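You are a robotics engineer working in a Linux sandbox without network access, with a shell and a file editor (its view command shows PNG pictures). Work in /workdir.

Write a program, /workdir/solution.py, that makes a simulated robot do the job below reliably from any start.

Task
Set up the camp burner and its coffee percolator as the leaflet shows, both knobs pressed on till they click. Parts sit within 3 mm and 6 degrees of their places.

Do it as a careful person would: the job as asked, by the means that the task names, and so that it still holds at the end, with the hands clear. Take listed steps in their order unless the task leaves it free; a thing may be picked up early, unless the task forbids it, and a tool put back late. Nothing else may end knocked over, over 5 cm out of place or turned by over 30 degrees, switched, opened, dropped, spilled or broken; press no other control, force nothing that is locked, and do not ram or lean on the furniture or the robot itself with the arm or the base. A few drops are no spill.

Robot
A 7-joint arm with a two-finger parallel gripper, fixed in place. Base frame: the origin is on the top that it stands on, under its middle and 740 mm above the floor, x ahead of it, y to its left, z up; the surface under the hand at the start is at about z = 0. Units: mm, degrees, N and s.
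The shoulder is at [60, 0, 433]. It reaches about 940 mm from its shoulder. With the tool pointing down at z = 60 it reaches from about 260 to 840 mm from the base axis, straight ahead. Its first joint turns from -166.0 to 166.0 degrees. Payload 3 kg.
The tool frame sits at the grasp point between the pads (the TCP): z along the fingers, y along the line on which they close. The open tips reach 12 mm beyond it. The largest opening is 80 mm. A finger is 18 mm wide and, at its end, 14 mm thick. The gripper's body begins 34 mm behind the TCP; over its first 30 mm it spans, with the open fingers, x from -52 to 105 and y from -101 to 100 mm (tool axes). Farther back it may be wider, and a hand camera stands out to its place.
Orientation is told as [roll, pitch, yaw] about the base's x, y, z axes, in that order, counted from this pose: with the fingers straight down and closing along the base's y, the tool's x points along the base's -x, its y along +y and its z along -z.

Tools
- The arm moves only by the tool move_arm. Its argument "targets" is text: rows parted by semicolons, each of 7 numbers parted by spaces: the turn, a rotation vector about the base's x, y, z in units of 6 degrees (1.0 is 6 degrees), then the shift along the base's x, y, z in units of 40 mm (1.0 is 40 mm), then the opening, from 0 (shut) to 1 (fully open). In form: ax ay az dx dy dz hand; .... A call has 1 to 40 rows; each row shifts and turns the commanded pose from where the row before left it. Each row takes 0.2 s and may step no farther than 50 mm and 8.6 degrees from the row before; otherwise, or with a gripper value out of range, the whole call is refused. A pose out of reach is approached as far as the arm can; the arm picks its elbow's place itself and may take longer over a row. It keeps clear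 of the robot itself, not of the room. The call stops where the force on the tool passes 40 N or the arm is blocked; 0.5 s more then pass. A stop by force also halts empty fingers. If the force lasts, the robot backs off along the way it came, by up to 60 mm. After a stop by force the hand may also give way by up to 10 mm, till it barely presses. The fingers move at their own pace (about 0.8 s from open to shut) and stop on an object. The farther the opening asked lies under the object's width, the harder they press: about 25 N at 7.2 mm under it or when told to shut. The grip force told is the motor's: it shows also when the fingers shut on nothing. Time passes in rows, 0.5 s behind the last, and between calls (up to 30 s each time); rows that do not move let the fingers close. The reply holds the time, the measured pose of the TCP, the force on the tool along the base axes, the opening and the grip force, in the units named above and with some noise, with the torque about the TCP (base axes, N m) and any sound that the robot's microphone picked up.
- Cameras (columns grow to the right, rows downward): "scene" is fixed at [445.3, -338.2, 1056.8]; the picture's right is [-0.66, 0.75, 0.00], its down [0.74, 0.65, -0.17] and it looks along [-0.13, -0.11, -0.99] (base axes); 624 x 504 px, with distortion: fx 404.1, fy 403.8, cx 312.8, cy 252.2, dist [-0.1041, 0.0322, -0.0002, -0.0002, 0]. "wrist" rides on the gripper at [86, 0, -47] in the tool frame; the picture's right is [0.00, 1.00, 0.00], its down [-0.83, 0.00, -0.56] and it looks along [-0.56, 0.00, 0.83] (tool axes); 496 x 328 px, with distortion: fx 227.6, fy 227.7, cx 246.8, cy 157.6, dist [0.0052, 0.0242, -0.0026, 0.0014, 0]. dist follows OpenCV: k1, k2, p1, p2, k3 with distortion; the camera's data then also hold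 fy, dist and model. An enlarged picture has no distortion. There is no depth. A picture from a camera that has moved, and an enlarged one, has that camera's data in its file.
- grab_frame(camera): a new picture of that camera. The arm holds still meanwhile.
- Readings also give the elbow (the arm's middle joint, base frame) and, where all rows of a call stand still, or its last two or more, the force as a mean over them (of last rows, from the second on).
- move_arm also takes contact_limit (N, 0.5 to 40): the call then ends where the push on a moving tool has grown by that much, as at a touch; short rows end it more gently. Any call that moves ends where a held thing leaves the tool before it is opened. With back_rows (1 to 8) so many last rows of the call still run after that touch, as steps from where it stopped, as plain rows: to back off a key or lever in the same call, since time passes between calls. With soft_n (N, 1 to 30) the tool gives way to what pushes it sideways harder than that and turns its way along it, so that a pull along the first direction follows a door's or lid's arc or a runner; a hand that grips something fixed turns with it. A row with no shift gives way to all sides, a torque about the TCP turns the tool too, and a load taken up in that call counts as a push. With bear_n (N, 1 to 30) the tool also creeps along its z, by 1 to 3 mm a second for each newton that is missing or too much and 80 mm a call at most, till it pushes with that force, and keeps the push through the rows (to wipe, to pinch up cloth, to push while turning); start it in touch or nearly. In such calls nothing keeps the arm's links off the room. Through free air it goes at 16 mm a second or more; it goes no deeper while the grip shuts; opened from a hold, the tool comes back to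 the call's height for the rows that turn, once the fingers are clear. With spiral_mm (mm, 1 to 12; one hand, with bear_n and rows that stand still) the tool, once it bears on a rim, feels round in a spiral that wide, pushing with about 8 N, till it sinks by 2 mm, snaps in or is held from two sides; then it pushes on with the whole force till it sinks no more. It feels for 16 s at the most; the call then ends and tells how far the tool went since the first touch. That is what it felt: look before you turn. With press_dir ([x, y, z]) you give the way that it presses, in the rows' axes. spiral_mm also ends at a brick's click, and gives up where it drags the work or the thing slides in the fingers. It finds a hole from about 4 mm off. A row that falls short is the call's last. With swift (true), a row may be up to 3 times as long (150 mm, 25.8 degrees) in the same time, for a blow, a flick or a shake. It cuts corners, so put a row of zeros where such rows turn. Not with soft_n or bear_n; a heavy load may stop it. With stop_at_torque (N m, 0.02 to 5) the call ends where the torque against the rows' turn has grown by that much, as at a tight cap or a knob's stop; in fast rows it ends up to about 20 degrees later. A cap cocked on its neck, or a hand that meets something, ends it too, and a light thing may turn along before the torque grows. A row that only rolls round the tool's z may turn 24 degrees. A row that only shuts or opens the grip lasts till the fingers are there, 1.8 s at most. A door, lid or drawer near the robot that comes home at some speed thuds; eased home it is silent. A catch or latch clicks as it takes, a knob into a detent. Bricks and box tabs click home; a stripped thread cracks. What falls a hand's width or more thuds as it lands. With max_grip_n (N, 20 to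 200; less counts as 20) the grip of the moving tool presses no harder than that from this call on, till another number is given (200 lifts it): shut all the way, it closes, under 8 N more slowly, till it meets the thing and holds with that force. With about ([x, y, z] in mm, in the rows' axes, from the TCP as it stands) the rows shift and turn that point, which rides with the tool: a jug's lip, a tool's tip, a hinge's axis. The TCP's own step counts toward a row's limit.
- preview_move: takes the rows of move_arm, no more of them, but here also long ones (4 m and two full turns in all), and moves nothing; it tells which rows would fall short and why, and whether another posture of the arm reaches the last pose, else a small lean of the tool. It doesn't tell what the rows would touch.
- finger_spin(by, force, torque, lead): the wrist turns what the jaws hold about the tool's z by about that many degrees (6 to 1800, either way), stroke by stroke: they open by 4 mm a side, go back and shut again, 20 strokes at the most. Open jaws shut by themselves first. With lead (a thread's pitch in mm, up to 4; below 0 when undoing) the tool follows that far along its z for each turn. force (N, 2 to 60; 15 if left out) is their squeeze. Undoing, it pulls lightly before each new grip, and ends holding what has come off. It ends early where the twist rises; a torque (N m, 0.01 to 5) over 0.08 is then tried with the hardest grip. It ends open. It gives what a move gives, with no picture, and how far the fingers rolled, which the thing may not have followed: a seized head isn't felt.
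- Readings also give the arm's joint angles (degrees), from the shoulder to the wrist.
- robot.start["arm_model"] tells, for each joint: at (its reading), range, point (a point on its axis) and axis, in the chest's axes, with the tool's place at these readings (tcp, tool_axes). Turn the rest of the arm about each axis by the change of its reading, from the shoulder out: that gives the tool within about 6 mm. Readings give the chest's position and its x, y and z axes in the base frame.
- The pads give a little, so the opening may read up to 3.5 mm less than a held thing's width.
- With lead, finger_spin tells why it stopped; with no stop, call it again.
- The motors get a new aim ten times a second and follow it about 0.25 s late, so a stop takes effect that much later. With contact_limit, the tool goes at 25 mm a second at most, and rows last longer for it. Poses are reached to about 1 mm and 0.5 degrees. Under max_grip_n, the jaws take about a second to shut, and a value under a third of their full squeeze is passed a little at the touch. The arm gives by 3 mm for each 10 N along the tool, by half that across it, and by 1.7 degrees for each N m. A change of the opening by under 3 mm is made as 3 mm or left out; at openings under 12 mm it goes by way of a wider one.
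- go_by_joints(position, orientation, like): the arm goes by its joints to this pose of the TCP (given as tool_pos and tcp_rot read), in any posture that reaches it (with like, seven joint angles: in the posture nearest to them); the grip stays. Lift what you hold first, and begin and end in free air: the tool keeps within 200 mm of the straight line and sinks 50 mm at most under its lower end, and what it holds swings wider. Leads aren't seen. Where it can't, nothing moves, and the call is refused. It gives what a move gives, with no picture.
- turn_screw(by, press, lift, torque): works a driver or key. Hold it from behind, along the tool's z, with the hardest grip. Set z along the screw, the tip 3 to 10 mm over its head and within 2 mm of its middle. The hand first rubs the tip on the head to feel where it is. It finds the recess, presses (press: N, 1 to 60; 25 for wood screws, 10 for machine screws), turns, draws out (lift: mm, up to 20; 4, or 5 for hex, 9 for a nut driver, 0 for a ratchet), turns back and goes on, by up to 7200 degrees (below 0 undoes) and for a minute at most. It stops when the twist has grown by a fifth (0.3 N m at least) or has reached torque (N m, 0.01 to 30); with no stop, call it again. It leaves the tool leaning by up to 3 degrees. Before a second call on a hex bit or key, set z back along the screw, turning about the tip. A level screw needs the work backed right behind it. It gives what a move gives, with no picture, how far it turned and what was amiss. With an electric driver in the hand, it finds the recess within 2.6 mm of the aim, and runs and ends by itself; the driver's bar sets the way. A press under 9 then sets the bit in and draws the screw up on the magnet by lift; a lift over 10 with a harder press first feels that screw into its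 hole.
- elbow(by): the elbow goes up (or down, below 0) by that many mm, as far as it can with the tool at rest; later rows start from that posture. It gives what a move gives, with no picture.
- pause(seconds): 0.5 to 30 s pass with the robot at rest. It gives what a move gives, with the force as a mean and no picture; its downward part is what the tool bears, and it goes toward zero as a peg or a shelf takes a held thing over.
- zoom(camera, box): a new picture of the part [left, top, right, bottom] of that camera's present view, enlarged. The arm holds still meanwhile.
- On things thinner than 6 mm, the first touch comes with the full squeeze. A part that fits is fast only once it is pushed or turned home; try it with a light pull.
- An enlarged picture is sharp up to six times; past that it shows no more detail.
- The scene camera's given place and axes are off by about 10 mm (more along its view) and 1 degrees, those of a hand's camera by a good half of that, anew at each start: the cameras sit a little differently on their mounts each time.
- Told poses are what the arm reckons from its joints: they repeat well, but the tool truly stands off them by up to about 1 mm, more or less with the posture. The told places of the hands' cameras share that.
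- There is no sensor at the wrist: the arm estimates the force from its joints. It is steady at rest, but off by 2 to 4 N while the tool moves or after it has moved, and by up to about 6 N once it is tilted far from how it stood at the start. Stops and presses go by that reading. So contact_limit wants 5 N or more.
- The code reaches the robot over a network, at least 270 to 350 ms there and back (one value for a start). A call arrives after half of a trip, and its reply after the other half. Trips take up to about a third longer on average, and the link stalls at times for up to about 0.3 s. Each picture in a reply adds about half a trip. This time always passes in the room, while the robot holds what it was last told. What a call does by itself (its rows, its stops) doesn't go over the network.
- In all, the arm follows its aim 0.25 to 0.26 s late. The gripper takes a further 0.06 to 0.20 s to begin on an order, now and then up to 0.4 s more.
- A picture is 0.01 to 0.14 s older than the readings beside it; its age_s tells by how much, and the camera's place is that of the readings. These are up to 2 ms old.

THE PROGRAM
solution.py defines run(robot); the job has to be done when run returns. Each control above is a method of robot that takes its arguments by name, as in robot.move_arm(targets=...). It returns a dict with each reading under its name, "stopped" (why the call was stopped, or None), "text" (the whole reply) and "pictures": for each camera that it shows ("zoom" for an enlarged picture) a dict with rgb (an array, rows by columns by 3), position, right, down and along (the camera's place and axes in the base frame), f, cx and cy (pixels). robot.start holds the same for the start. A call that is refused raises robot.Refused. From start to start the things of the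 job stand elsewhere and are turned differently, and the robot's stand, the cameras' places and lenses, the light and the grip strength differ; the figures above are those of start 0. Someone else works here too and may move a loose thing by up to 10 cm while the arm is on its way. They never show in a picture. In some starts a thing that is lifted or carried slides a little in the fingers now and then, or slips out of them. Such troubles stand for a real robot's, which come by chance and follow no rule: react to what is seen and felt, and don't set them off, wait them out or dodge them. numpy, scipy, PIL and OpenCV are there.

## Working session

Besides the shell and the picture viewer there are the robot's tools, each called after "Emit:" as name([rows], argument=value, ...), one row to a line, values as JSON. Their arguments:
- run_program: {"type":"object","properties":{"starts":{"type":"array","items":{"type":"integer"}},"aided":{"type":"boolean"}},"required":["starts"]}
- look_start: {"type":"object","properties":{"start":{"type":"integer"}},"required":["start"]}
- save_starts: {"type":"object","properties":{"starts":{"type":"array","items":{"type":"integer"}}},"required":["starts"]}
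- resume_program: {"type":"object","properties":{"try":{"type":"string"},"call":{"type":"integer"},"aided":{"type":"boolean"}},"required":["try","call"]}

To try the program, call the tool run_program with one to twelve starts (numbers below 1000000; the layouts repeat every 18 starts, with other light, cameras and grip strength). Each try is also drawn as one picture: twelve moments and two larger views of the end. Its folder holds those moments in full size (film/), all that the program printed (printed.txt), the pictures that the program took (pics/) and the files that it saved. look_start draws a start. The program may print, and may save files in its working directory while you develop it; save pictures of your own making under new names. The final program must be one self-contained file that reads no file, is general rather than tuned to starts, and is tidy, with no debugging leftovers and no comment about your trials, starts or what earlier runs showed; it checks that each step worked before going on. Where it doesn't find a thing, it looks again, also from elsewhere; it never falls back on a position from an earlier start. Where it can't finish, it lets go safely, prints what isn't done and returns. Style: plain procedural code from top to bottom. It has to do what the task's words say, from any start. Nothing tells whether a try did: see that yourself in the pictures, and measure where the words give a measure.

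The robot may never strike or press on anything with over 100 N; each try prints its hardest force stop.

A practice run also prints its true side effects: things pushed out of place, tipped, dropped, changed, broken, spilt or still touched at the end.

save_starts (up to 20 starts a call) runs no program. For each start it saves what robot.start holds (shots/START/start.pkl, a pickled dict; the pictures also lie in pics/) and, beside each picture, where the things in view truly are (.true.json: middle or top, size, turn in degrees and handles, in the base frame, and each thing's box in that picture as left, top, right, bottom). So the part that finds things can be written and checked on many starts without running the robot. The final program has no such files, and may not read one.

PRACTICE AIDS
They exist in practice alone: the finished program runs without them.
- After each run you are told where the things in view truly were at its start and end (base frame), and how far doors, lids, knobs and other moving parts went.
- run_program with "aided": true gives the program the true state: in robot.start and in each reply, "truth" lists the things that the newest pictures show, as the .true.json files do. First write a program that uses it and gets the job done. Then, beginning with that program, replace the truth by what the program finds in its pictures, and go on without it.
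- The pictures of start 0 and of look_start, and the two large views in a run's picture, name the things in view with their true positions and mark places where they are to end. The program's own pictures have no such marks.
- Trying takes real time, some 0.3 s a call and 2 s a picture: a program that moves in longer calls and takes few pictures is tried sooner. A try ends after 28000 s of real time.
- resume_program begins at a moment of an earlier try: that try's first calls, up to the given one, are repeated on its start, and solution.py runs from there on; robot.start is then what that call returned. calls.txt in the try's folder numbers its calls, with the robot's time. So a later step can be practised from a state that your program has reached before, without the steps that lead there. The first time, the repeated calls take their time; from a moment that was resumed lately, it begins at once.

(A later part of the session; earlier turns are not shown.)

```bash
cd /workdir && cat src/f_job.py
```

```text
# ---------------------------------------------------------------- taking a part

# Where a part is held: its width there, then the heights of the pads' middle, of the lowest place for the
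# fingertips and of the top of what they press on.
HOLDS = {'gas knob': (28, 10, 1.5, 14), 'burner head': (48, 24, 14, 26), 'burner cap': (50, 11.5, 1.5, 13.7),
         'support': (4, 42, 20, 54), 'pot': (3.5, 111, 90, 120), 'pump stem': (7, 111, 90, 120),
         'basket': (14, 34, 10, 36), 'spreader plate': (17, 12, 3.7, 12), 'lid': (26, 20, 11, 22),
         'lid knob': (35, 9, 1.5, 15), 'knobbed lid': (35, 19, 11.5, 25)}
# Where a part that has fallen over is held: its width there, between which heights, and the places along its axis
# from the middle of that stretch and across it.
MIDWAY, ON_THE_WALL, ON_THE_SKIRT = [(0, 0)], [(0, 41.7), (0, -41.7)], [(0, 37.3), (0, -37.3)]
SIDE_HOLDS = {'gas knob': (28, 0, 14, MIDWAY), 'burner head': (48, 16, 26, MIDWAY), 'burner cap': (50, 6, 13.7, MIDWAY),
              'support': (16, 11, 30, [(0, 0), (5, 0)]), 'pot': (3.5, 100, 120, ON_THE_WALL),
              'pump stem': (7, 28, 100, [(20, 0), (-22, 0)]), 'basket': (70, 0, 38, MIDWAY),
              'spreader plate': (70, 0, 2.5, MIDWAY), 'lid': (3.4, 0, 6, ON_THE_SKIRT),
              'lid knob': (35, 0, 15, MIDWAY), 'knobbed lid': (3.4, 0, 6, ON_THE_SKIRT)}
# Where a part goes, in the leaflet's order: what takes it, its pose on that, and how high over that pose it
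# is clear of everything and begins to be guided.
SEATS = {'gas knob': ('burner', VALVE @ shift(z=26), 10, 10),
         'burner head': ('burner', shift(z=35), 13, 13),
         'burner cap': ('burner head', shift(z=20), 6, 6),
         **{f'support {index + 1}': ('burner', slot @ shift(z=34), 14, 14) for index, slot in enumerate(SLOTS)},
         'pot': ('burner', shift(z=78), 10, 0),
         'pump stem': ('pot', shift(z=4), 116, 6),
         'basket': ('pump stem', shift(z=65), 55, 55),
         'spreader plate': ('basket', shift(z=38), 17, 17),
         'lid': ('pot', shift(z=114), 10, 10),
         'lid knob': ('lid', shift(z=10), 12, 12)}
STEPS = list(SEATS)
SEATS['knobbed lid'] = SEATS['lid']
KNOBS = {'gas knob': 16, 'lid knob': 26}
# Ways to hold a part: the hand's pitch, then how far the pads stay back from its axis or, if it has fallen, the yaw.
STYLES = [(0, 0), (10, 0), (20, 0), (30, 0), (38, 0), (46, 0), (-10, 0), (-20, 0), (38, 6), (47, 7)]
SIDE_STYLES = [(pitch, yaw) for pitch in (-23, -12, 0, 15, 30, 40, 48) for yaw in (0, 180)]
NOTHING = np.zeros((0, 3))
# How far a thing that stands on its seat may be off: mm along, then degrees about the base's axes.
ON_THE_LEVEL = [2, 2, 0.3, 0.1, 0.1, 2]
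# What the hand keeps off when it nudges the pot: the handle, the spout and the upper wall.
OFF_THE_WALL = SKINS['pot'][(np.hypot(*SKINS['pot'][:, :2].T) > 49) | (SKINS['pot'][:, 2] > 60)]


def fallen(name):
    """Whether a part has fallen over; one in the hand counts as it lay."""
    return tilt(S.things[name]) > 26


def for_the_rack(name):
    """Whether a part is a fallen support, which is dropped into the rack first, to be taken from above again."""
    return name in HOLDERS and fallen(name)


def seating(name):
    return ('rack', shift(z=7), 8, 8) if for_the_rack(name) else SEATS[name]


def seat_of(name):
    base, pose, _, _ = seating(name)
    return S.things[base] @ pose


def spins(name):
    """The poses on its seat that are as good as one another for a part; in the rack, any empty holder will do."""
    if for_the_rack(name):
        return np.array([HOLDERS[owner] @ turn(z=yaw) @ turn(x=lean) for owner in HOLDERS if owner in (name, *S.built)
                         for yaw in (0, 180) for lean in (-4.5, 4.5)])
    return np.array([turn(z=yaw) for yaw in range(0, 360, 360 if kind(name) in KEYED else 15)])


def width_of(name):
    """How wide a part is where it is held; a support on its edge is held by its faces as ever."""
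    by_the_sides = fallen(name) and not (name in HOLDERS and abs(S.things[name][2, 0]) > 0.5)
    return (SIDE_HOLDS if by_the_sides else HOLDS)[kind(name)][0]


def gap_for(name):
    """How far the jaws are opened round a part."""
    spare = 6 if for_the_rack(name) else 8 if name == 'basket' or S.tight else 13
    return min(width_of(name) + spare, 80)


def way_off(name, tools):
    """The direction in which the hand at each pose draws off a part."""
    return -tools[..., :3, 2] if fallen(name) else np.broadcast_to(S.things[name][:3, 2], tools.shape[:-2] + (3,))


def top_holds(name, pitch, back):
    """Tool poses that hold a standing part in one of the styles, and points along what the pads are to press on."""
    _, middle, lowest, top = HOLDS[kind(name)]
    height = max(middle, lowest + 8.8 * np.cos(np.radians(pitch)) + 9 * abs(np.sin(np.radians(pitch))))
    hand = shift(x=back) @ DOWN @ turn(y=pitch) @ shift(z=-3.2)
    if name == 'pot':
        holds = [turn(z=angle + side) @ shift(y=41.7, z=height) @ turn(x=2) @ turn(z=yaw) @ hand
                 for angle in range(-45, 46, 15) for side in (0, 180) for yaw in (0, 180)]
    else:
        holds = [shift(z=height) @ turn(z=yaw) @ hand
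                 for yaw in range(0, 360, 180 if kind(name) in KEYED else 5 if S.tight else 15)]
    return S.things[name] @ holds, apply(S.things[name], lattice([0], [0], np.arange(top - 0.25, 0, -0.5)))


def side_holds(name, pitch, yaw):
    """The like for a fallen part: the jaws close level and square to its axis, the hand turned either way."""
    pose, (_, low, high, spots) = S.things[name], SIDE_HOLDS[kind(name)]
    axis = apply(pose, lattice([0], [0], np.arange(low + 0.25, high, 0.5)))
    yaw += np.degrees(np.arctan2(pose[1, 2], pose[0, 2]))
    tools = [shift(*axis.mean(0) + along * pose[:3, 2]) @ turn(z=yaw + more) @ shift(y=side) @ DOWN @ turn(y=pitch)
             for more in range(0, 360, 15 if tilt(pose) > 168 else 360) for along, side in spots]
    return tools @ shift(z=-3.2), axis + [0, 0, 1.2]


def wood_near(view, name):
    """Points of the boards' top round a part."""
    (x, y, _), steps = middle_of(name, S.things[name]), np.arange(-90, 91, 2)
    points = lattice(steps + x, steps + y, [BOARD])
    wooden = sample(view, painted(view, 'board') & ~covered(view), points).reshape(len(steps), -1)
    return points[cv2.morphologyEx(wooden.astype(np.uint8), cv2.MORPH_OPEN, np.ones((3, 3))).ravel() > 0]


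def raised_clear(name, tools, axis, skin, wood):
    """Tool poses raised until the fingers clear a part and the ground, and how many mm of the axis the pads span."""
    up, width = np.array([0, 0, 1]) if fallen(name) else S.things[name][:3, 2], gap_for(name)
    raises = np.full(len(tools), 99.0)
    for height in np.arange(0, 14, 0.5) if fallen(name) else np.arange(10.0):
        left = np.flatnonzero(raises > height)
        raised = shifted(tools[left], height * up)
        lowest = tip_height(raised, width)
        clear = (lowest > 1) & (hand_room(raised, width, skin) > 1)
        low = clear & (lowest < BOARD + 1)
        clear[low] = hand_room(raised[low], width, wood) > 1
        raises[left[clear]] = height
    tools = shifted(tools, np.outer(raises, up))
    x, _, z = np.array([apply(np.linalg.inv(tool), axis) for tool in tools]).T
    return tools, 0.5 * ((np.abs(x) < 9) & (z > -5.5) & (z < 12)).sum(0)


def work_costs(tools, way_up, width, near, far, wood=None):
    """The cost of coming along a straight way to each tool pose; the near points may come closer than the far."""
    way_up, costs = np.broadcast_to(way_up, (len(tools), 3)), np.full(len(tools), np.inf)
    upper, upper_miss = solve(shifted(tools, way_up))
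    joints, miss = solve(tools, upper)
    floor = floor_room(tools, wood)
    able = np.flatnonzero((miss < 0.5) & (upper_miss < 0.5) & (floor > 6))
    if len(able):
        way = [shifted(tools[able], way_up[able] * share)
               for share in np.linspace(0, 1, int(np.linalg.norm(way_up[0]) / 25) + 2)]
        far = far[cKDTree(tools[able, :3, 3]).query(far)[0] < 330]
        close = hand_room(way[0], width, near)
        room = np.min([hand_room(poses, width, far) for poses in way]
                      + [floor[able], arm_room(joints[able]), (4 * close + 4) * (close > (0 if S.held else 0.5))], 0)
        costs[able] = np.where(room > (2.5 if S.tight or S.held else 6),
                               strain(joints[able]) + strain(upper[able]) + 25 / np.maximum(room, 1), np.inf)
    return costs


def landings(name, grip, place):
    """Poses in which to let go of a fallen part over a place, and costs for how it leans and drops from them."""
    poses = on_the_ground(name, np.array([DOWN @ turn(y=pitch) @ grip for pitch in range(-70, 86, 5)]))
    poses = shifted(poses, [place[2, 3] * np.eye(3)[2] - middle_of(name, pose) * [1, 1, 0] for pose in poses])
    tools = poses @ np.linalg.inv(grip)
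    drops = np.maximum(7 - floor_room(tools), place[2, 3] + 1 - tip_height(tools, gap_for(name))).clip(0)
    costs = tilt(poses) / 25 + drops / 15 + 6 * sum(tilt(poses) > limit for limit in RESTS[kind(name)].values())
    best = [index for index in np.argsort(costs) if drops[index] < 60][:6]
    goals = [shift(*place[:2, 3], drops[index]) @ turn(z=yaw) @ poses[index]
             for index in best for yaw in range(0, 360, 20)]
    return np.array(goals), np.repeat(costs[best], 18)


def relayings(name, places):
    """Poses in which a fallen part could lie at the places as it does now, and costs for taking it from there."""
    pose = S.things[name]
    away = shift(*-middle_of(name, pose)[:2], -skin_of(name, pose)[:, 2].min())
    changes = np.array([place @ turn(z=yaw) @ away for place in places for yaw in range(0, 360, 30)])
    tools = changes @ side_holds(name, 48, 0)[0][0]
    tools[:, 2, 3] = np.maximum(tools[:, 2, 3], BOARD + 17)
    return changes @ pose, 15 + work_costs(tools, 35 * way_off(name, tools), gap_for(name), NOTHING, obstacles([name]))


def best_placing(name, grip, places, ignored=()):
    """The cost and the pose of the best way to set a part, which sits so in the hand, on one of the places."""
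    base, _, clear, _ = seating(name)
    on_the_seat = places[0][2, 3] > BOARD + 3
    if fallen(name) and not on_the_seat:
        ways = [relayings(name, places)] + [landings(name, grip, place) for place in places if name not in HOLDERS]
        goals, costs = map(np.concatenate, zip(*ways))
    else:
        goals, costs = np.vstack([place @ spins(name) for place in places]), 0
    near = {*S.built, base} if on_the_seat else S.built
    tools, around = goals @ np.linalg.inv(grip), (gap_for(name), points_on(near), obstacles([name, *near, *ignored]))
    costs = costs + work_costs(tools, (0, 0, clear + 30 if on_the_seat else 35), *around)
    if fallen(name):
        able = np.flatnonzero(np.isfinite(costs))
        costs[able] += 0.1 * work_costs(tools[able], 40 * way_off(name, tools[able]), *around) if len(able) else 0
    return costs.min(), goals[costs.argmin()]


def plan_holds(name, places, wood, ignored=()):
    """The holds that let the arm both take a part and set it down on one of the places, the best first."""
    pose, options = S.things[name], []
    fine_skin = apply(pose, surface(SHAPES[kind(name)], 2.5))
    for style in SIDE_STYLES if fallen(name) else STYLES:
        tools, axis = (side_holds if fallen(name) else top_holds)(name, *style)
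        tools, spans = raised_clear(name, tools, axis, fine_skin, wood)
        costs = work_costs(tools, 35 * way_off(name, tools), gap_for(name), skin_of(name, pose),
                           obstacles([name, *ignored]), wood if fallen(name) else None)
        costs += np.where(spans > (2 if fallen(name) else 4), 0.3 * np.maximum(10 - spans, 0), np.inf)
        if not fallen(name):
            costs += (style[0] / (22 if style[0] > 0 else 12)) ** 2 + style[1] / 5
        costs += 0.1 * np.linalg.norm(solve(tools)[0] - S.joints, axis=1)
        placing = None
        for index in np.flatnonzero(np.isfinite(costs)):
            hold = np.linalg.inv(pose) @ tools[index]
            if placing is None or kind(name) in KEYED or fallen(name) and tilt(pose) < 168:
                placing = best_placing(name, np.linalg.inv(hold), places, ignored)
            options.append(SimpleNamespace(cost=costs[index] + placing[0], key=(*style, int(index)), hold=hold,
                                           goal=placing[1]))
    return sorted((option for option in options if np.isfinite(option.cost)), key=lambda option: option.cost)


def holding():
    """Whether the jaws are as far apart as the held part is wide."""
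    width = width_of(S.held)
    return max(1.5, width - 4) < S.width < width + 3


def in_reach(goal):
    return arm_clear(goal) and 'fall short' not in S.robot.preview_move(targets=as_rows([goal]))['text']


def approach(goals, limit=7.0):
    """Moves gently through poses, each time allowing for what the arm stands off its aim; False at a touch."""
    return all(arm_clear(goal) and feel(moved(goal, difference(S.tool, S.aim)), limit, 4) for goal in goals)


def let_go(name, pose):
    """Opens the jaws, draws the hand off a part and notes where that is now."""
    S.held = None
    set_opening(gap_for(name))
    if fallen(name):
        glide(S.aim @ shift(z=-40), 4)
    rise(45)
    S.things[name] = pose


def short_of(name, hold, gap):
    """The tool pose so many mm before a hold."""
    tool = S.things[name] @ hold
    return shift(*gap * way_off(name, tool)) @ tool


def grasp(name, hold):
    """Goes down to a part, shuts the jaws on it and lifts it; False if it isn't in the hand then."""
    pose = S.things[name]
    if name == 'support 1' and distance(S.things['rack'] @ HOLDERS[name], pose) < 5:
        S.things['rack'] = shift(*difference(S.things['rack'] @ HOLDERS[name], pose)[:2]) @ S.things['rack']
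    glide(short_of(name, hold, 30))
    if not approach([short_of(name, hold, 16), shift(z=-3 if for_the_rack(name) else 0) @ pose @ hold], 6):
        rise(0.7)
    slack = difference(np.eye(4), np.linalg.inv(S.tool) @ pose @ hold)
    note('down', slack.round(1))  #dev
    if np.abs(slack).max() >= 3:
        let_go(name, pose)
        return False
    set_opening(0)
    S.held, S.grip = name, moved(np.eye(4), slack * [1, 0, 1, 0, 1, 0]) @ np.linalg.inv(hold)
    note('shut', S.width)  #dev
    if holding() and rise(35) and holding():
        note('lifted', S.width)  #dev
        return True
    note('GRASP FAILED', S.width)  #dev
    print(f"The {kind(name)} didn't come up in the fingers; looking for it again.")
    let_go(name, pose)
    lose(name, pose)
    return False


def take(name, places, wood):
    """Picks a part up so that it can be set down on one of the places; False if that failed."""
    refused = set()
    for _ in range(8):
        options = [option for option in plan_holds(name, places, wood) if option.key not in refused]
        if not options:
            return False
        best, pose = options[0], S.things[name]
< truncated lines 285-399 >
...."""
    skin, middle, far = skin_of(name, S.things[name]), middle_of(name, S.things[name]), obstacles([name])
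    around = cKDTree(far)
    in_the_way = cKDTree(np.vstack([far, wood - [0, 0, 4]])) if skin[:, 2].min() < 5 else around
    for way in circle(1, 0, 0.26):
        gaps = [min(in_the_way.query(skin[::2] + length * way)[0].min(), 35) for length in (0, 10, 20, 30, 40)]
        end = middle + 40 * way
        if min(gaps[1:]) < min(gaps[0] - 1, 8) or S.tabletop.find_simplex(end[:2]) < 0:
            continue
        gain = gaps[-1] + min(around.query(end + [0, 0, 60])[0], 110) - abs(np.linalg.norm(end - S.base) - 500) / 4
        for starts in push_starts(skin, middle, way, wood):
            costs = (180 - tilt(starts)) / 60 + sum(9 * (distance(starts, tried) < 7) for tried in S.pushed)
            for length in (0, 50, 25):
                able = np.isfinite(costs)
                if able.any():
                    costs[able] += work_costs(shifted(starts[able], length * way), (0, 0, 50), 0, NOTHING, far) / 3
            if np.isfinite(costs).any():
                yield costs.min() - gain / 4, starts[costs.argmin()], way


def push_free(name, wood):
    """Pushes or drags a part that can't be held where it lies; False if there is no way to."""
    S.opening, low = 0.0, is_low(skin_of(name, S.things[name]))
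    for _, start, way in sorted(pushes(name, wood), key=lambda entry: entry[0])[:3]:
        note('PUSH', name, way.round(1), start[:3, 3].round(), low)  #dev
        if travel(shift(z=50) @ start):
            S.pushed.append(start)
            touched = not approach([shift(z=20) @ start, shift(z=-8 * low) @ start], 6)
            if low and touched and distance(S.tool, start) < 6:
                glide(shift(z=-2) @ S.aim)
                feel(shift(*40 * way) @ S.aim, 14)
            elif not touched:
                feel(shift(*50 * way) @ start)
                glide(shift(*-8 * way) @ S.aim, 3)
            rise(60)
            lose(name, shift(*40 * way) @ S.things[name])
            return True
    return False


def fetch(name, busy=(), waiting=()):
    """Picks a part up for its seat or, if others wait for that, for a free spot; returns those places or None."""
    for _ in range(11):
        view = inspect(name)
        if view is None:
            break
        places = free_spots(view, name, np.reshape(busy, (-1, 4, 4))) if waiting else [seat_of(name)]
        if not places:
            break
        wood = wood_near(view, name)
        if plan_holds(name, places, wood):
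            if take(name, places, wood):
                return places
        elif not make_room(name, places, wood, busy, waiting):
            if S.held or waiting or S.tight and not (name in S.things and push_free(name, wood)):
                break
            S.tight = True
    return None


# ---------------------------------------------------------------- seating a part

def measure_held():
    """Updates how the part sits in the hand, which is as before unless a picture shows that it has slid.

    A support held by its faces shows only its edge, so a slide of it has to be felt instead.
    """
    name = S.held
    view = close_up(skin_of(name, S.tool @ S.grip), 12)
    axes = view.tool[:3, :3][:, [0, 2, 1]]
    found, quality, _ = fit([view], name, view.tool @ S.grip, [0.5, 0.5, 0.5, 0.5, 0.5, 0.7], 1.5, axes)
    starts = [view.tool @ turn(y=angle) @ S.grip for angle in (0, -3, 3, -6, 6, -10, 10, -15, 15)]
    slid, slid_quality, _ = match([view], name, starts, 8, [2, 3, 0.7, 1, 1, 4], axes)
    note('in hand', name, 'q %.2f %.2f' % (quality, slid_quality), *(difference(S.grip, np.linalg.inv(view.tool) @ pose).round(1) for pose in (found, slid)), error(name, view.tool @ S.grip))  #dev
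    lead = 0.02 if for_the_rack(name) else np.inf if name in HOLDERS else 0.12
    if slid_quality > max(0.55, quality + lead):
        found, quality = slid, slid_quality
    if name == 'pot':
        found, quality, _ = match_handle([view], found, [1, 1, 0.5, 0.5, 0.5, 2])
    if quality > 0.35:
        S.grip = np.linalg.inv(view.tool) @ found


def carry_along(name, pose):
    """Gives a thing of the assembly a new pose, and moves those that came after it too."""
    change = pose @ np.linalg.inv(S.things[name])
    for other in S.built[S.built.index(name):]:
        S.things[other] = change @ S.things[other]


def measure_base(name):
    """Corrects the assembly's pose by the thing that takes a part, or by one below; False if none shows."""
    while name in SEATS:
        name = SEATS[name][0]
        view = close_up(skin_of(name, S.things[name]), 8)
        for reach, least in ((3, 0.45), (10, 0.55)):
            pose, quality, _ = match([view], name, [S.things[name]], reach, [1.5, 1.5, 0.5, 0.2, 0.2, 1])
            note('target', name, 'q %.2f' % quality, difference(S.things[name], pose).round(1))  #dev
            if quality > least:
                carry_along(name, pose)
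                return True
    return False


def seat(name):
    """Brings the held part home on its seat and lets go; False if it didn't go home.

    The arm gives outward at each touch and drags the pot along, so that is set down a little inward.
    """
    base, _, clear, guided = seating(name)
    inward = shift(*unit(S.base - S.middle) * (0.6 if name == 'pot' else 0))
    in_a_slot = name in HOLDERS and base == 'burner'
    nudges = circle(1.2, 0, 9)[::2]
    if name in HOLDERS:
        nudges = lattice([2.5, -2.5, 5, -5], [0], [0]) if in_a_slot else lattice([0], [1.5, -1.5, 3, -3], [0])
    for nudge in [np.zeros(3), np.zeros(3), *nudges]:
        cost, goal = best_placing(name, S.grip, [seat_of(name)])
        spin = np.linalg.inv(seat_of(name)) @ goal

        def over(height):
            return inward @ seat_of(name) @ shift(*nudge) @ spin @ shift(z=height) @ np.linalg.inv(S.grip)

        if np.isinf(cost) or not travel(over(clear + 30)) or not holding():
            return False
        measure_held()
        if base != 'rack' and not measure_base(name):
            found = find_burner(S.middle)
            if found is None:
                return False
            carry_along('burner', found[1])
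            continue
        if np.abs(difference(S.aim, over(clear + 30))).max() > 25:
            continue
        glide(over(clear + 22))
        S.clicked = False
        if approach([over(guided + 12), over(guided + 3)]):
            note('entry', difference(over(guided + 3), S.tool).round(1))  #dev
            approach([over(-2.5)])
        left = difference(over(0), S.tool)
        note('sunk', left.round(1), S.force, S.width, S.clicked)  #dev
        if not holding():
            return False
        if left[2] < (max(2, guided - 6.5) if guided else clear / 2):
            let_go(name, inward @ seat_of(name) @ spin)
            if base == 'rack':
                S.things[name] = shift(z=-7) @ upright(S.things[name])
            else:
                S.built.append(name)
            return True
        if in_a_slot and 1.5 < left[2] - guided < 15:
            S.grip = S.grip @ shift(z=guided - left[2])
        glide(over(clear + 30), 5)
    return False


def press(name):
    """Presses a knob with the shut fingertips, ever harder, until it clicks; False if it didn't."""
    top = S.things[name] @ shift(z=KNOBS[name])
    pitches = np.repeat([0, 10, 20], 24)
    tools = np.array([top @ turn(z=15 * index) @ DOWN @ turn(y=pitch) @ shift(z=-12)
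                      for index, pitch in enumerate(pitches)])
    costs = work_costs(shift(z=1) @ tools, np.array([0, 0, 30.0]), 0, NOTHING, obstacles(S.built))
    tool = tools[np.argmin(costs + pitches / 4 + np.linalg.norm(difference(S.tool, tools), axis=1) / 60)]
    S.opening = 0.0
    if travel(shift(z=25) @ tool) and approach([shift(z=9) @ tool]):
        for force in (12, 20, 29, 38):
            if not S.clicked:
                approach([shift(z=-20) @ tool], force)
                note('pressed', force, difference(tool, S.tool).round(1), S.force, S.clicked)  #dev
                glide(shift(z=4) @ tool, 3)
    rise(40)
    return S.clicked


def side_views(names, slope):
    """Enlarged views of things of the assembly, slanting down from three sides."""
    points = points_on(names)
    for angle in (90, 210, 330):
        if look_at(points.mean(0), 270, (S.things['burner'] @ turn(z=angle))[:3, :3] @ (1, 0, -slope)):
            yield close_up(points, 10)


def measure_pot():
    """Measures the burner and the pot on it from the sides; False if they don't show."""
    set_opening(80)
    names, steps = ('burner', 'pot'), []
    views = list(side_views(names, 1))
    if not views:
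        return False
    pot = match(views, 'pot', [S.things['pot']], 12, ON_THE_LEVEL)[0]
    poses = S.things['burner'], match_handle(views, pot, ON_THE_LEVEL)[0]
    for view in views:
        fits = [match([view], name, [pose], 3, ON_THE_LEVEL) for name, pose in zip(names, poses)]
        note('side', 'q %.2f %.2f' % (fits[0][1], fits[1][1]), difference(fits[1][0], fits[0][0] @ shift(z=78)).round(1))  #dev
        if min(quality for _, quality, _ in fits) > 0.58:
            steps.append([difference(pose, found) for pose, (found, _, _) in zip(poses, fits)])
    for name, pose, step in zip(names, poses, np.mean(steps, 0)) if steps else []:
        carry_along(name, moved(pose, step))
    return bool(steps)


def pot_miss():
    """How far the pot is off its place, in mm or in twos of degrees."""
    step = difference(S.things['pot'], seat_of('pot'))
    note('POT OFF', step.round(1), error('pot', S.things['pot']), error('burner', S.things['burner']))  #dev
    return max(np.hypot(*step[:2]), abs(step[5]) / 2)


def shows_in_place(name):
    """Whether a part shows where it is thought to be, from here or else from the sides."""
    pose = S.things[name]
    for view in chain([close_up(skin_of(name, pose), 12)], side_views([name], 2.5)):
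        _, quality, _ = match([view], name, [pose], 1 if name in HOLDERS else 3, [1, 1, 0.5, 0.5, 0.5, 1])
        found = match([view], name, [pose], 1 if name in HOLDERS else 3, [1, 1, 0.5, 0.5, 0.5, 1])[0]  #dev
        note('check', name, 'q %.2f 0' % quality, difference(pose, found).round(1), error(name, found))  #dev
        if quality > 0.45:
            return True
    return False


def sits_right(name):
    """Whether a part that was let go is on its seat, which may have moved with the pot; if not, it is noted as lost."""
    if name == 'pot' and measure_pot():
        in_place = pot_miss() < 5
    else:
        in_place = shows_in_place(name) or 'pot' in S.built[:-1] and measure_pot() and shows_in_place(name)
    if not in_place:
        S.built.remove(name)
        lose(name, S.things[name])
    return in_place


def install(name):
    """Takes one part from where it lies to its seat; False if that failed."""
    S.tight = False
    for _ in range(5):
        if fetch(name) is None:
            return False
        origin = S.things[name]
        if fallen(name):
            origin = shift(*middle_of(name, origin)[:2], min(skin_of(name, origin)[:, 2].min(), BOARD))
        if not seat(name):
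            if not put_down([origin]):
                return False
        elif name in S.built and sits_right(name):
            if name not in KNOBS or S.clicked:
                return True
            if not press(name):
                S.built.remove(name)
            elif sits_right(name):
                return True
    return False


def pot_nudges():
    """Ways to push the pot toward its place, the best first: the shut hand's pose at the end, and the way back."""
    place, turns = seat_of('pot'), lattice(range(-45, 46, 15), range(-40, 41, 20), (44, 52))
    x, y, _ = apply(np.linalg.inv(place), S.things['pot'][:3, 3])
    sides = np.array([place @ turn(z=np.degrees(np.arctan2(y, x)) + aside) for aside in turns[:, 0]])
    tools = sides @ [shift(x=46.4, z=30) @ turn(z=180 + yaw) @ DOWN @ turn(y=-lean) @ shift(9, 14 * np.sign(yaw), -12)
                     for _, yaw, lean in turns]
    ways = sides[:, :3, 0]
    costs = work_costs(shifted(tools, 7 * ways), 30 * ways, 0, points_on(S.built), obstacles(S.built))
    rest = np.vstack([points_on(name for name in S.built if name != 'pot'), apply(place, OFF_THE_WALL)])
    costs += np.where(hand_room(tools, 0, rest) > 5, (turns[:, 0] / 20) ** 2 + (turns[:, 1] / 40) ** 2, np.inf)
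    return [(tools[index], ways[index]) for index in np.argsort(costs) if np.isfinite(costs[index])]


def nudge_pot(beyond):
    """Pushes the pot to its place, low on its wall so that it doesn't tip; False if the hand can't get there.

    The supports give and spring back, so the fingertips go some mm beyond where the wall belongs.
    """
    set_opening(0)
    for tool, way in pot_nudges()[:3]:
        note('NUDGE', beyond, way.round(2), tool[:3, 2].round(2))  #dev
        if travel(shift(*37 * way) @ tool):
            approach([shift(*gap * way) @ tool for gap in (15, 5, -beyond)])
            note('nudged', difference(tool, S.tool).round(1), S.force)  #dev
            return glide(shift(*37 * way) @ tool, 3)
    return False


def centre_pot():
    """Brings the pot, which the later steps may have dragged, back to its place; False if it isn't seen there."""
    beyond, before = 0.5, None
    for leeway in (1.6, 1.6, 1.8, 2, 2.2, 2.4, np.inf):
        if not measure_pot():
            return False
        miss, offset = pot_miss(), difference(seat_of('pot'), S.things['pot'])[:2]
        if before is not None:
            beyond += np.clip(offset @ unit(before), -1.5, 1.2)
        if not leeway < np.linalg.norm(offset) < 8 or not nudge_pot(min(beyond, 4)):
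            return miss < 2.8
        before = offset


def finish_off():
    """Sees to it that the pot ends in the middle of the burner, with its lid on; False if it doesn't."""
    S.things['knobbed lid'] = S.things.pop('lid')
    del S.things['lid knob']
    S.built[-2:] = ['knobbed lid']
    for _ in range(3):
        centred = centre_pot()
        if sits_right('knobbed lid'):
            return centred
        if not install('knobbed lid'):
            break
    return False


def run(robot):
    robot = Spy(robot)  #dev
    start_up(robot)
    if not get_bearings():
        print("Not done: the burner and its leaflet weren't found.")
        return
    search()
    S.tabletop = Delaunay([pose[:2, 3] for name, pose in S.things.items() if name not in ('stand', 'robot')]
                          + list(apply(S.things['leaflet'], [(-200, 0, 0), (200, 0, 0)])[:, :2]))
    if not all(name in S.built or install(name) for name in STEPS):
        print('Not done:', ', '.join(name for name in STEPS if name not in S.built))
    elif not finish_off():
        print("Not done: the pot isn't seen in the middle of the burner with its lid on.")
    if S.held:
        feel(shift(z=-S.aim[2, 3]) @ S.aim)
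        let_go(S.held, S.tool @ S.grip)
    rise(60)
    finish()  #dev
```

```bash
cd /workdir && sed -n 283,400p src/f_job.py
```

```text
            return False
        best, pose = options[0], S.things[name]
        note('hold', name, 'cost %.1f' % best.cost, best.key, 'of', len(options), 'lean %.0f' % tilt(best.goal) * int(fallen(name)))  #dev
        S.opening = gap_for(name)
        if not travel(short_of(name, best.hold, 35)) or not in_reach(pose @ best.hold):
            refused.add(best.key)
        elif not look_again(name):
            rise(60)
            return False
        elif np.abs(difference(pose, S.things[name])).max() < 4:
            return grasp(name, best.hold)
    return False


# ---------------------------------------------------------------- putting a part aside

def free_spots(view, name, busy):
    """Level places near a part where it would keep out of the way of the hand at the busy poses."""
    pose, radius, steps = S.things[name], RADII[kind(name)], np.arange(-300, 301, 15)
    places = lattice(steps + pose[0, 3], steps + pose[1, 3], [0])
    places = places[S.tabletop.find_simplex(places[:, :2]) >= 0]
    under = places[:, None] + np.vstack([circle(radius + 8, 4, 8), circle(radius / 2, 4, 8)])
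    seen = sample(view, ~covered(view), under)
    wood = (sample(view, painted(view, 'board'), under) & seen).sum(1) / np.maximum(seen.sum(1), 1)
    places[:, 2] = BOARD * wood.round()
    level = (seen.mean(1) > 0.4) & (np.abs(wood - 0.5) > 0.47) & inside(view, project(view, under)[0]).all(1)
    others, leaflet, spots = cKDTree(obstacles([name])), cKDTree(points_on(['leaflet'])), []
    for place in places[level]:
        spot = shift(*place) @ turn(z=heading(pose))
        skin = skin_of(name, spot)[::3]
        gap, reach = others.query(skin)[0].min(), np.linalg.norm(place - S.base)
        if gap > 14 and others.query(place + [0, 0, 15])[0] > radius and hand_room(busy, 60, skin).min(initial=99) > 20:
            away = min(np.linalg.norm(place - S.middle), 230) + min(leaflet.query(place)[0], 130)
            spots.append((abs(reach - 500) / 150 + 60 / min(gap, 60) - away / 40, spot))
    chosen = []
    for _, spot in sorted(spots, key=lambda entry: entry[0]):
        if len(chosen) < (12 if fallen(name) else 6) and all(distance(spot, other) > 40 for other in chosen):
            chosen.append(spot)
    return chosen


def put_down(places):
    """Sets the held part down by touch on the best of the places, or where it lay; False if it is still in the hand.

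    A part that lay on its side is let go as nearly upright as may be, and one that has slipped out is noted as lost.
    """
    name, was_fallen = S.held, fallen(S.held)
    cost, goal = best_placing(name, S.grip, places)
    if np.isinf(cost):
        goal = shift(z=4) @ S.things[name]
    tool = goal @ np.linalg.inv(S.grip)
    note('put down', name, goal[:3, 3].round(), cost, 'lean %.0f low %.0f' % (tilt(goal), skin_of(name, goal)[:, 2].min()))  #dev
    if holding() and travel(shift(z=35) @ tool) and holding():
        depth = min(11, floor_room(tool[None])[0] - 3) if was_fallen else 11
        approach([shift(z=18) @ tool, shift(z=-depth) @ tool])
        let_go(name, S.tool @ S.grip)
        if was_fallen:
            lose(name, shift(*middle_of(name, goal)[:2], BOARD))
    elif not holding():
        note('LOST', name)  #dev
        print(f'The {kind(name)} slipped out of the fingers; looking for it again.')
        S.held, below = None, middle_of(name, S.tool @ S.grip)[:2]
        over_its_seat = np.linalg.norm(below - seat_of(name)[:2, 3]) < 30 if SEATS[name][0] in S.built else False
        lose(name, seat_of(name) if over_its_seat else shift(*below, BOARD))
    return not S.held


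def set_aside(name, busy, waiting):
    """Moves a part to a free spot for the sake of the waiting ones; False if that couldn't be done."""
    places = fetch(name, busy, waiting)
    return places is not None and put_down(places) and inspect(name) is not None


def make_room(name, places, wood, busy, waiting):
    """Moves what keeps the hand from taking a part to the places, or else the part itself; False if nothing helps."""
    others = [other for other in STEPS if other in S.things and other not in (name, *waiting, *S.built)]
    loose = [other for other in others if other not in HOLDERS]
    racked = [other for other in others if other in HOLDERS and not fallen(other)]
    if racked and for_the_rack(name):
        return install(racked[0])
    for ignored in [[other] for other in loose] + [loose] if loose and len(waiting) < 3 else []:
        for option in plan_holds(name, places, wood, ignored)[:1]:
            hand = np.array([S.things[name], option.goal]) @ option.hold
            blocker = min(ignored, key=lambda other: hand_room(hand, 60, skin_of(other, S.things[other])).min())
            note('blocker', blocker)  #dev
            if set_aside(blocker, [*busy, *hand], [*waiting, name]) or not {name, *loose} <= set(S.things):
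                return True
            if S.held:
                return False
    return not waiting and (name not in HOLDERS or fallen(name)) and set_aside(name, [], [name])


def is_low(skin):
    return np.ptp(skin[:, 2]) < 20


def push_starts(skin, middle, way, wood):
    """Stacks of tool poses with the shut fingertips behind a part or, to drag a low one, just over its top."""
    ground, top = skin[:, 2].min(), skin[skin[:, 2].argmax()]
    hands = np.array([turn(z=yaw) @ DOWN @ turn(y=pitch) @ shift(x=9 * np.sign(pitch), z=-12)
                      for yaw in range(0, 360, 20) for pitch in (-15, 0, 15, 30)])
    if is_low(skin):
        face = skin[skin[:, 2] > top[2] - 2].mean(0)
        for ahead in (0, 10):
            starts = shifted(hands, np.append(face[:2], top[2] + 2) + ahead * way)
            yield starts[hand_room(starts, 0, wood) > 1]
        return
    for spot in (np.append(middle[:2], ground + 3), np.append(top[:2], (ground + top[2]) / 2 - 3)):
        swath = skin[np.abs(np.cross(way, skin - spot)[:, 2]) < 18]
        starts = shifted(hands, spot + way * (((swath - spot) @ way).min() - 19))
        if hand_room(np.concatenate([starts, shifted(starts, 50 * way)]), 0, wood).min() < 2:
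            starts[:, 2, 3] += max(BOARD + 3 - spot[2], 0)
        yield starts[hand_room(starts, 0, skin) > 1.5]


def pushes(name, wood):
    """Ways to move a part toward open ground with the shut fingertips, as cost, first tool pose and direction."""
    skin, middle, far = skin_of(name, S.things[name]), middle_of(name, S.things[name]), obstacles([name])
```

```bash
cd /workdir && cat src/c_arm.py
```

```text
# ---------------------------------------------------------------- the arm's reach and room

# Boxes round the hand in the tool's axes: x from, x to, half width, z from, z to.
HAND = [(-21, 21, 101, -110, -34), (-52, -20, 15, -84, -45), (20, 113, 14, -110, -60), (80, 105, 14, -60, -48),
        (-35, 35, 88, -152, -110), (-46, 46, 46, -260, -110)]
# Boxes round a finger: half its breadth, its thickness from the pad outward, z from, z to.
FINGER = [(9, 14.5, -5.5, 12), (10, 18.5, -10, -5.5), (10, 20.5, -14, -10), (10.5, 22.5, -18, -14),
          (10.5, 24.5, -34, -18)]
BOARD = 8.0
ROOMY = 30.0


def read_arm(start):
    model, chest = start['arm_model'], np.array(start['chest position'])
    S.rest, S.limits = np.radians(model['at']), np.radians(model['range'])
    S.pivots, S.axes = np.array(model['point']) + chest, unit(np.array(model['axis']))
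    S.rest_tool = shift(*(model['tcp'] + chest))
    S.rest_tool[:3, :3] = Rotation.from_matrix(np.array(model['tool_axes']).T).as_matrix()
    S.base = S.pivots[0] * [1, 1, 0]
    S.things, S.table = {'stand': shift(*S.base), 'robot': shift(*S.base)}, None


def forward(joints):
    """Tool poses, joint places and joint axes for rows of joint angles."""
    reached = np.tile(np.eye(4), (len(joints), 1, 1))
    link = reached.copy()
    places, axes = [], []
    for angles, pivot, axis in zip((joints - S.rest).T, S.pivots, S.axes):
        places.append(reached[:, :3, :3] @ pivot + reached[:, :3, 3])
        axes.append(reached[:, :3, :3] @ axis)
        link[:, :3, :3] = Rotation.from_rotvec(np.outer(angles, axis)).as_matrix()
        link[:, :3, 3] = pivot - link[:, :3, :3] @ pivot
        reached = reached @ link
    return reached @ S.rest_tool, np.stack(places, 1), np.stack(axes, 1)


def joint_steps(joints, tools, ease):
    """The least steps of the joints, weighed by their ease, toward tool poses, and how many mm away those are."""
    reached, places, axes = forward(joints)
    error = difference(reached, tools) * np.repeat([1 / 300, np.pi / 180], 3)
    effect = np.concatenate([np.cross(axes, reached[:, None, :3, 3] - places) / 300, axes], 2) * ease[:, None]
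    effort = np.linalg.solve(effect.transpose(0, 2, 1) @ effect + 1e-3 * np.eye(6), error[:, :, None])
    return (effect @ effort)[:, :, 0] * ease, 300 * np.linalg.norm(error, axis=1)


def solve(tools, joints=None):
    """Joint angles for tool poses, elbow up or near the given ones, and by how many mm they miss."""
    low, high = S.limits[:, 0] + 0.05, S.limits[:, 1] - 0.05
    low[3] = 0.66
    if joints is None:
        joints = np.tile([0, 0.5, 0, 2.1, 0, 0.55, 0], (len(tools), 1))
        joints[:, 0] = np.arctan2(tools[:, 1, 3] - S.base[1], tools[:, 0, 3] - S.base[0])
        middle = S.limits[6].mean()
        spin = joints[:, 0] - np.arctan2(-tools[:, 0, 1], tools[:, 1, 1])
        joints[:, 6] = (spin - middle + np.pi) % (2 * np.pi) - np.pi + middle
    joints = np.clip(np.broadcast_to(joints, (len(tools), 7)), low, high)
    for _ in range(30):
        step, miss = joint_steps(joints, tools, np.array([1, 1, 0.5, 1, 0.6, 1, 1]))
        joints = np.clip(joints + step / np.maximum(1, np.abs(step).max(1, keepdims=True) / 0.3), low, high)
    return joints, miss


def own_postures(tools):
    """The postures that the arm picks itself on a way through tool poses: it moves its joints as little as it can."""
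    postures = [S.joints[None]]
    for tool in np.repeat(tools, 2, 0):
        postures.append(np.clip(postures[-1] + joint_steps(postures[-1], tool, np.ones(7))[0], *S.limits.T))
    return np.vstack(postures[2::2])


def strain(joints):
    """A cost for postures near the joints' limits or with a swung elbow."""
    spare = np.degrees(np.minimum(joints - S.limits[:, 0], S.limits[:, 1] - joints))
    spare[:, 3] = np.minimum(spare[:, 3], np.degrees(joints[:, 3]) - 36)
    return (np.clip(1 - spare / [15, 15, 15, 12, 15, 12, 25], 0, 1) ** 2).sum(1) * 3 + joints[:, 2] ** 2


def points_on(names):
    return np.vstack([skin_of(name, S.things[name]) for name in names])


def obstacles(without=()):
    """Points on everything that is known to stand in the room."""
    return points_on(name for name in S.things if name not in without)


def hand_room(tools, width, points):
    """The gap between the hand at each pose and the points."""
    boxes = [(x0, x1, -half, half, z0, z1) for x0, x1, half, z0, z1 in HAND]
    boxes += [(-half, half, width / 2, width / 2 + thick, z0, z1) for half, thick, z0, z1 in FINGER]
    room = np.full(len(tools), ROOMY)
    points = points.astype(np.float32)
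    for index, tool in enumerate(tools.astype(np.float32)):
        x, y, z = tool[:3, :3].T @ (points - tool[:3, 3]).T
        near = (x > -52 - ROOMY) & (x < 113 + ROOMY) & (np.abs(y) < 101 + ROOMY) & (z < 12 + ROOMY) & (z > -290)
        if near.any():
            own = np.stack([x[near], np.abs(y[near]), z[near]])
            limits = np.array(boxes, np.float32).reshape(-1, 3, 2, 1)
            outside = np.maximum(np.maximum(limits[:, :, 0] - own, own - limits[:, :, 1]), 0)
            room[index] = min(ROOMY, np.sqrt((outside ** 2).sum(1).min()))
    return room


def hand_corners(tools):
    corners = np.vstack([lattice((x0, x1), (-half, half), (z0, z1)) for x0, x1, half, z0, z1 in HAND])
    return corners @ tools[:, :3, :3].transpose(0, 2, 1) + tools[:, None, :3, 3]


def wall_room(points):
    """The gap between points and the walls that may stand behind and beside the table, once its lie is known."""
    if S.table is None:
        return np.full(points.shape[:-1], np.inf)
    own = apply(np.linalg.inv(S.table), points)
    return np.minimum(650 - np.abs(own[..., 0]), 410 - own[..., 1])


def floor_room(tools, wood=None):
    """The gap between the hand's body and the boards, which lie anywhere unless points of their wood are given."""
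    corners = hand_corners(tools)
    over_wood = wood is None or cKDTree(wood[:, :2]).query(corners[..., :2])[0] < 25
    return (corners[..., 2] - BOARD * over_wood).min(1)


def tip_height(tools, width):
    tips = lattice((-9, 9), np.array([-1, 1]) * (width / 2 + 14.5), [12])
    return (tools[:, 2, :3] @ tips.T).min(1) + tools[:, 2, 3]


def arm_room(joints):
    """The gap between the forearm and the boards, the walls or the things that stand high."""
    points = obstacles(['robot', S.held])
    points = points[points[:, 2] > 95]
    _, places, axes = forward(joints)
    elbow, wrist, across = places[:, 3], places[:, 5], axes[:, 5]
    back = axes[:, 4] * np.sign((axes[:, 4] * (elbow - wrist)).sum(1, keepdims=True))
    balls = [wrist + length * back for length in range(0, 381, 38)] + [elbow]
    balls += [wrist + length * back + side * across for length in (0, 45, 90, 135) for side in (-72, -36, 36, 72)]
    balls = np.stack(balls, 1)
    return np.min([cKDTree(points).query(balls)[0], balls[..., 2] - BOARD, wall_room(balls)], (0, 2)) - 60


def load_room(tools, points):
    """The gap between the held part and the points or the boards."""
    skin = SKINS[kind(S.held)]
    tree, size = cKDTree(skin), np.linalg.norm(skin, axis=1).max() + ROOMY
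    room = []
    for pose in tools @ S.grip:
        near = apply(np.linalg.inv(pose), points[np.linalg.norm(points - pose[:3, 3], axis=1) < size])
        gap = max(tree.query(near, distance_upper_bound=ROOMY)[0].min(initial=ROOMY) - 3, 0)
        room.append(min(gap, apply(pose, skin)[:, 2].min() - BOARD))
    return np.array(room)


def free_room(tools, joints):
    """The least gap round the arm, the hand and what it holds, in free air."""
    points = obstacles([S.held])
    gaps = [hand_room(tools, S.width, points), floor_room(tools), arm_room(joints), tools[:, 2, 3] - 15 - BOARD,
            wall_room(hand_corners(tools)).min(1)]
    return np.min(gaps + ([load_room(tools, points)] if S.held else []), 0)


# ---------------------------------------------------------------- moving

def take_readings(reply):
    S.tool = shift(*reply['tool_pos'])
    S.tool[:3, :3] = Rotation.from_euler('xyz', reply['tcp_rot'], degrees=True).as_matrix() @ DOWN[:3, :3]
    S.joints, S.width = np.radians(reply['joint angles']), reply['gripper_width']
    S.force = np.array(reply['ft_force'])  #dev
    S.clicked = S.clicked or 'snap' in reply['text'] or 'click' in reply['text']
    if reply['stopped'] or np.abs(difference(S.tool, S.aim)).max() > 10:
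        S.aim = S.tool
    return not reply['stopped']


def as_rows(poses):
    steps = difference(np.array([S.aim, *poses[:-1]]), np.array(poses))
    return ';'.join(' '.join(f'{value:.5f}' for value in (*step[3:] / 6, *step[:3] / 40, S.opening / 80))
                    for step in steps)


def follow(poses, **options):
    """Runs one row to each pose; False if the arm was stopped or fell short."""
    for first in range(0, len(poses), 40):
        part = poses[first:first + 40]
        rows = as_rows(part)
        S.aim = part[-1]
        if not take_readings(S.robot.move_arm(targets=rows, **options)) or S.aim is S.tool:
            return False
    return True


def swing(pose, posture):
    """Goes by the joints to a tool pose nearby, in the given posture; False if the arm couldn't."""
    angles = Rotation.from_matrix((pose @ DOWN.T)[:3, :3]).as_euler('xyz', degrees=True)
    try:
        reply = S.robot.go_by_joints(position=pose[:3, 3].tolist(), orientation=angles.tolist(),
                                     like=np.degrees(posture).tolist())
    except S.robot.Refused:
        return False
    S.aim = pose
    return take_readings(reply) and S.aim is pose


def line(start, end, pace):
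    step = difference(start, end)
    count = int(max(np.linalg.norm(step[:3]), np.linalg.norm(step[3:]) * 4) / pace) + 1
    return [moved(start, step * (index + 1) / count) for index in range(count)]


def glide(goal, pace=8.0):
    """A short straight move, and a moment for the arm to come to rest."""
    return follow(line(S.aim, goal, pace) + [goal] * 2)


def feel(goal, limit=6.0, pace=3.0):
    """A slow straight move that ends at a touch; False if it touched."""
    return follow(line(S.aim, goal, pace), contact_limit=limit)


def rise(height):
    return glide(shift(z=height) @ S.aim, 6)


def set_opening(width):
    S.opening = float(np.clip(width, 0, 80))
    return follow([S.aim])


def way_out(tool, joints):
    """The tool pose, at the given one or a little to a side, from which the way up is the most roomy."""
    scores, aside = [], np.vstack([np.zeros(3), circle(25, 0, 18), circle(50, 0, 30)])
    stages = (0, 0), (0.3, 0), (0.6, 0), (1, 0), (1, 30), (1, 60), (1, 100), (1, 140)
    for step in aside:
        way = np.array([shift(*step * share + [0, 0, height]) @ tool for share, height in stages])
        reached, miss = solve(way, joints)
        room = np.minimum(free_room(way, reached), 20)
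        scores.append(room.mean() + 3 * room[1:].min() - np.linalg.norm(step) / 20 - miss[3])
    return shift(*aside[np.argmax(scores)]) @ tool


def routes(goal):
    """Joint paths to a tool pose: the direct one, then over ever higher points, at last with steps to the side."""
    ends = np.array([S.tool, goal])
    start, ((end,), (miss,)) = S.joints, solve(goal[None])
    if miss > 0.5:
        return
    yield [start, end]
    for aside in (False, True):
        feet = np.array([way_out(S.tool, start), way_out(goal, end)]) if aside else ends
        outward = feet[:, :3, 3] * [1, 1, 0] - S.base
        for level in np.arange(ends[:, 2, 3].min() + 25, ends[:, 2, 3].max() + 300, 30):
            for pull in (0, 0.35, 0.8):
                tops = feet.copy()
                tops[:, 2, 3] = np.maximum(tops[:, 2, 3], level)
                tops[:, :3, 3] += pull * (unit(outward) * 470 - outward)
                up, down = (solve(np.array([foot, *line(foot, top, 50)]), joints)[0]
                            for foot, top, joints in zip(feet, tops, (start, end)))
                yield [start, *up, *down[::-1], end]


def plan_route(goal):
    """The lowest route that keeps its distance from everything, as poses and postures one row apart; else None."""
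    best, best_lack = None, 12.0
    for corners in routes(goal):
        joints = np.vstack([np.linspace(a, b, int(np.abs(b - a).max() / 0.02) + 2)
                            for a, b in zip(corners, corners[1:])])
        tools = forward(joints)[0]
        steps = difference(tools[:-1], tools[1:])
        lengths = np.maximum(np.linalg.norm(steps[:, :3], axis=1), 3 * np.linalg.norm(steps[:, 3:], axis=1))
        gone = np.cumsum([0, *lengths])
        marks = np.linspace(0, gone[-1], int(gone[-1] / 10) + 2)
        joints = np.stack([np.interp(marks, gone, column) for column in joints.T], 1)
        tools = forward(joints)[0]
        room = free_room(tools, joints)
        wanted = np.minimum(10 if S.tight else 20, np.minimum(room[0] + 0.15 * marks, room[-1] + 0.15 * marks[::-1]))
        lack = np.max(np.where(wanted - room > np.maximum(0.5 * wanted, 2.5), 99, wanted - room))
        if lack < best_lack - 1:
            best, best_lack = (tools, joints, room), lack
        if lack < 1:
            break
    if best is None:
        return None
    tools, joints, room = best
    offsets = np.linspace(difference(tools[0], S.aim), difference(tools[-1], goal), len(tools))
    tools = np.array([moved(tool, offset) for tool, offset in zip(tools, offsets)])
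    rows, index = [], 0
    while index < len(tools) - 1:
        in_the_open = 1 < index < len(tools) - 4 and room[index:index + 4].min() > 18
        index += 2 if in_the_open else 1
        rows.append(index)
    rows += [index] * 2
    return tools[rows], joints[rows]


def arm_clear(goal):
    """Whether the arm stays clear at a tool pose in the posture that it has picked, planned or not."""
    room = arm_room(solve(goal[None], S.joints)[0])[0]
    note('  arm room %.0f' % room) if room < 6 else 0  #dev
    return room > -2


def travel(goal):
    """Takes the hand through free air to a tool pose; False if it didn't get there.

    Where the arm would swing its elbow too near to something, it is led through the planned postures instead.
    """
    for _ in range(2):
        route = plan_route(goal)
        note('travel', goal[:3, 3].round(), route and len(route[0]))  #dev
        if route is None:
            return False
        poses, postures = route
        if (arm_room(own_postures(poses)) > np.minimum(arm_room(postures) - 4, 12)).all():
            near, rest = follow(poses[:-7]), poses[-7:]
        else:
            note('BY JOINTS', arm_room(own_postures(poses)).min().round(), arm_room(postures).min().round())  #dev
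            near, rest = all(map(swing, poses[::-3][::-1], postures[::-3][::-1])), [goal] * 5
        if not (near and arm_clear(goal) and follow(rest)):
            return False
        if np.abs(difference(S.tool, goal)).max() < 2:
            return True
        S.aim = S.tool
    return False
```

```bash
cd /workdir && ls runs/069_start177 && sed -n 168,195p runs/069_start177/calls.txt | cut -c1-330; cat runs/069_start177/printed.txt | head
```

```text
calls.txt
film
film.png
pics
printed.txt
solution.py
168 353.0 s zoom
169 356.5 s move_arm
170 358.8 s move_arm
171 359.1 s grab_frame
172 359.7 s zoom
173 365.2 s move_arm
174 367.5 s move_arm
175 367.8 s preview_move
176 368.2 s zoom
177 370.0 s move_arm
178 371.7 s move_arm
179 373.3 s move_arm
180 374.7 s move_arm
181 376.8 s move_arm
182 378.2 s move_arm
183 381.0 s move_arm
184 383.4 s move_arm
185 385.7 s move_arm
186 386.0 s grab_frame
187 416.5 s zoom
188 427.9 s zoom
189 438.8 s zoom
190 451.7 s move_arm
191 453.9 s move_arm
192 454.2 s zoom
193 458.6 s move_arm
194 460.8 s move_arm
195 461.2 s zoom
The support didn't come up in the fingers; looking for it again.
```

```bash
cd /workdir && cp -r src tmp/src_v11 && cat > solution.py <<'EOF'
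import numpy as np
def show(tag, r):
    print(tag, r['stopped'], r['tool_pos'], r['tcp_rot'], r['ft_force'], r['ft_torque'], r['gripper_width'], r['grasp_force'], r['joint angles'])
    print('   ', r['text'][:260].replace('\n', ' | '))
def run(robot):
    r = robot.start
    show('start', r)
    w = r['gripper_width']
    g = robot.grab_frame(camera='wrist')
    for t in g.get('truth', []):
        if 'support' in str(t)[:80]:
            print(str(t)[:260])
    if r['stopped']:
        r = robot.move_arm(targets='0 0 0 0 0 0.0175 %f;0 0 0 0 0 0 %f;0 0 0 0 0 0 %f' % ((17/80,)*3))
        show('rise0.7', r)
    r = robot.move_arm(targets='0 0 0 0 0 0 0')
    show('shut', r)
    r = robot.move_arm(targets=';'.join(['0 0 0 0 0 %f 0' % (35/6/40)]*6 + ['0 0 0 0 0 0 0']*2))
    show('rise', r)
    robot.grab_frame(camera='wrist')
EOF
```

```text
(no output)
```

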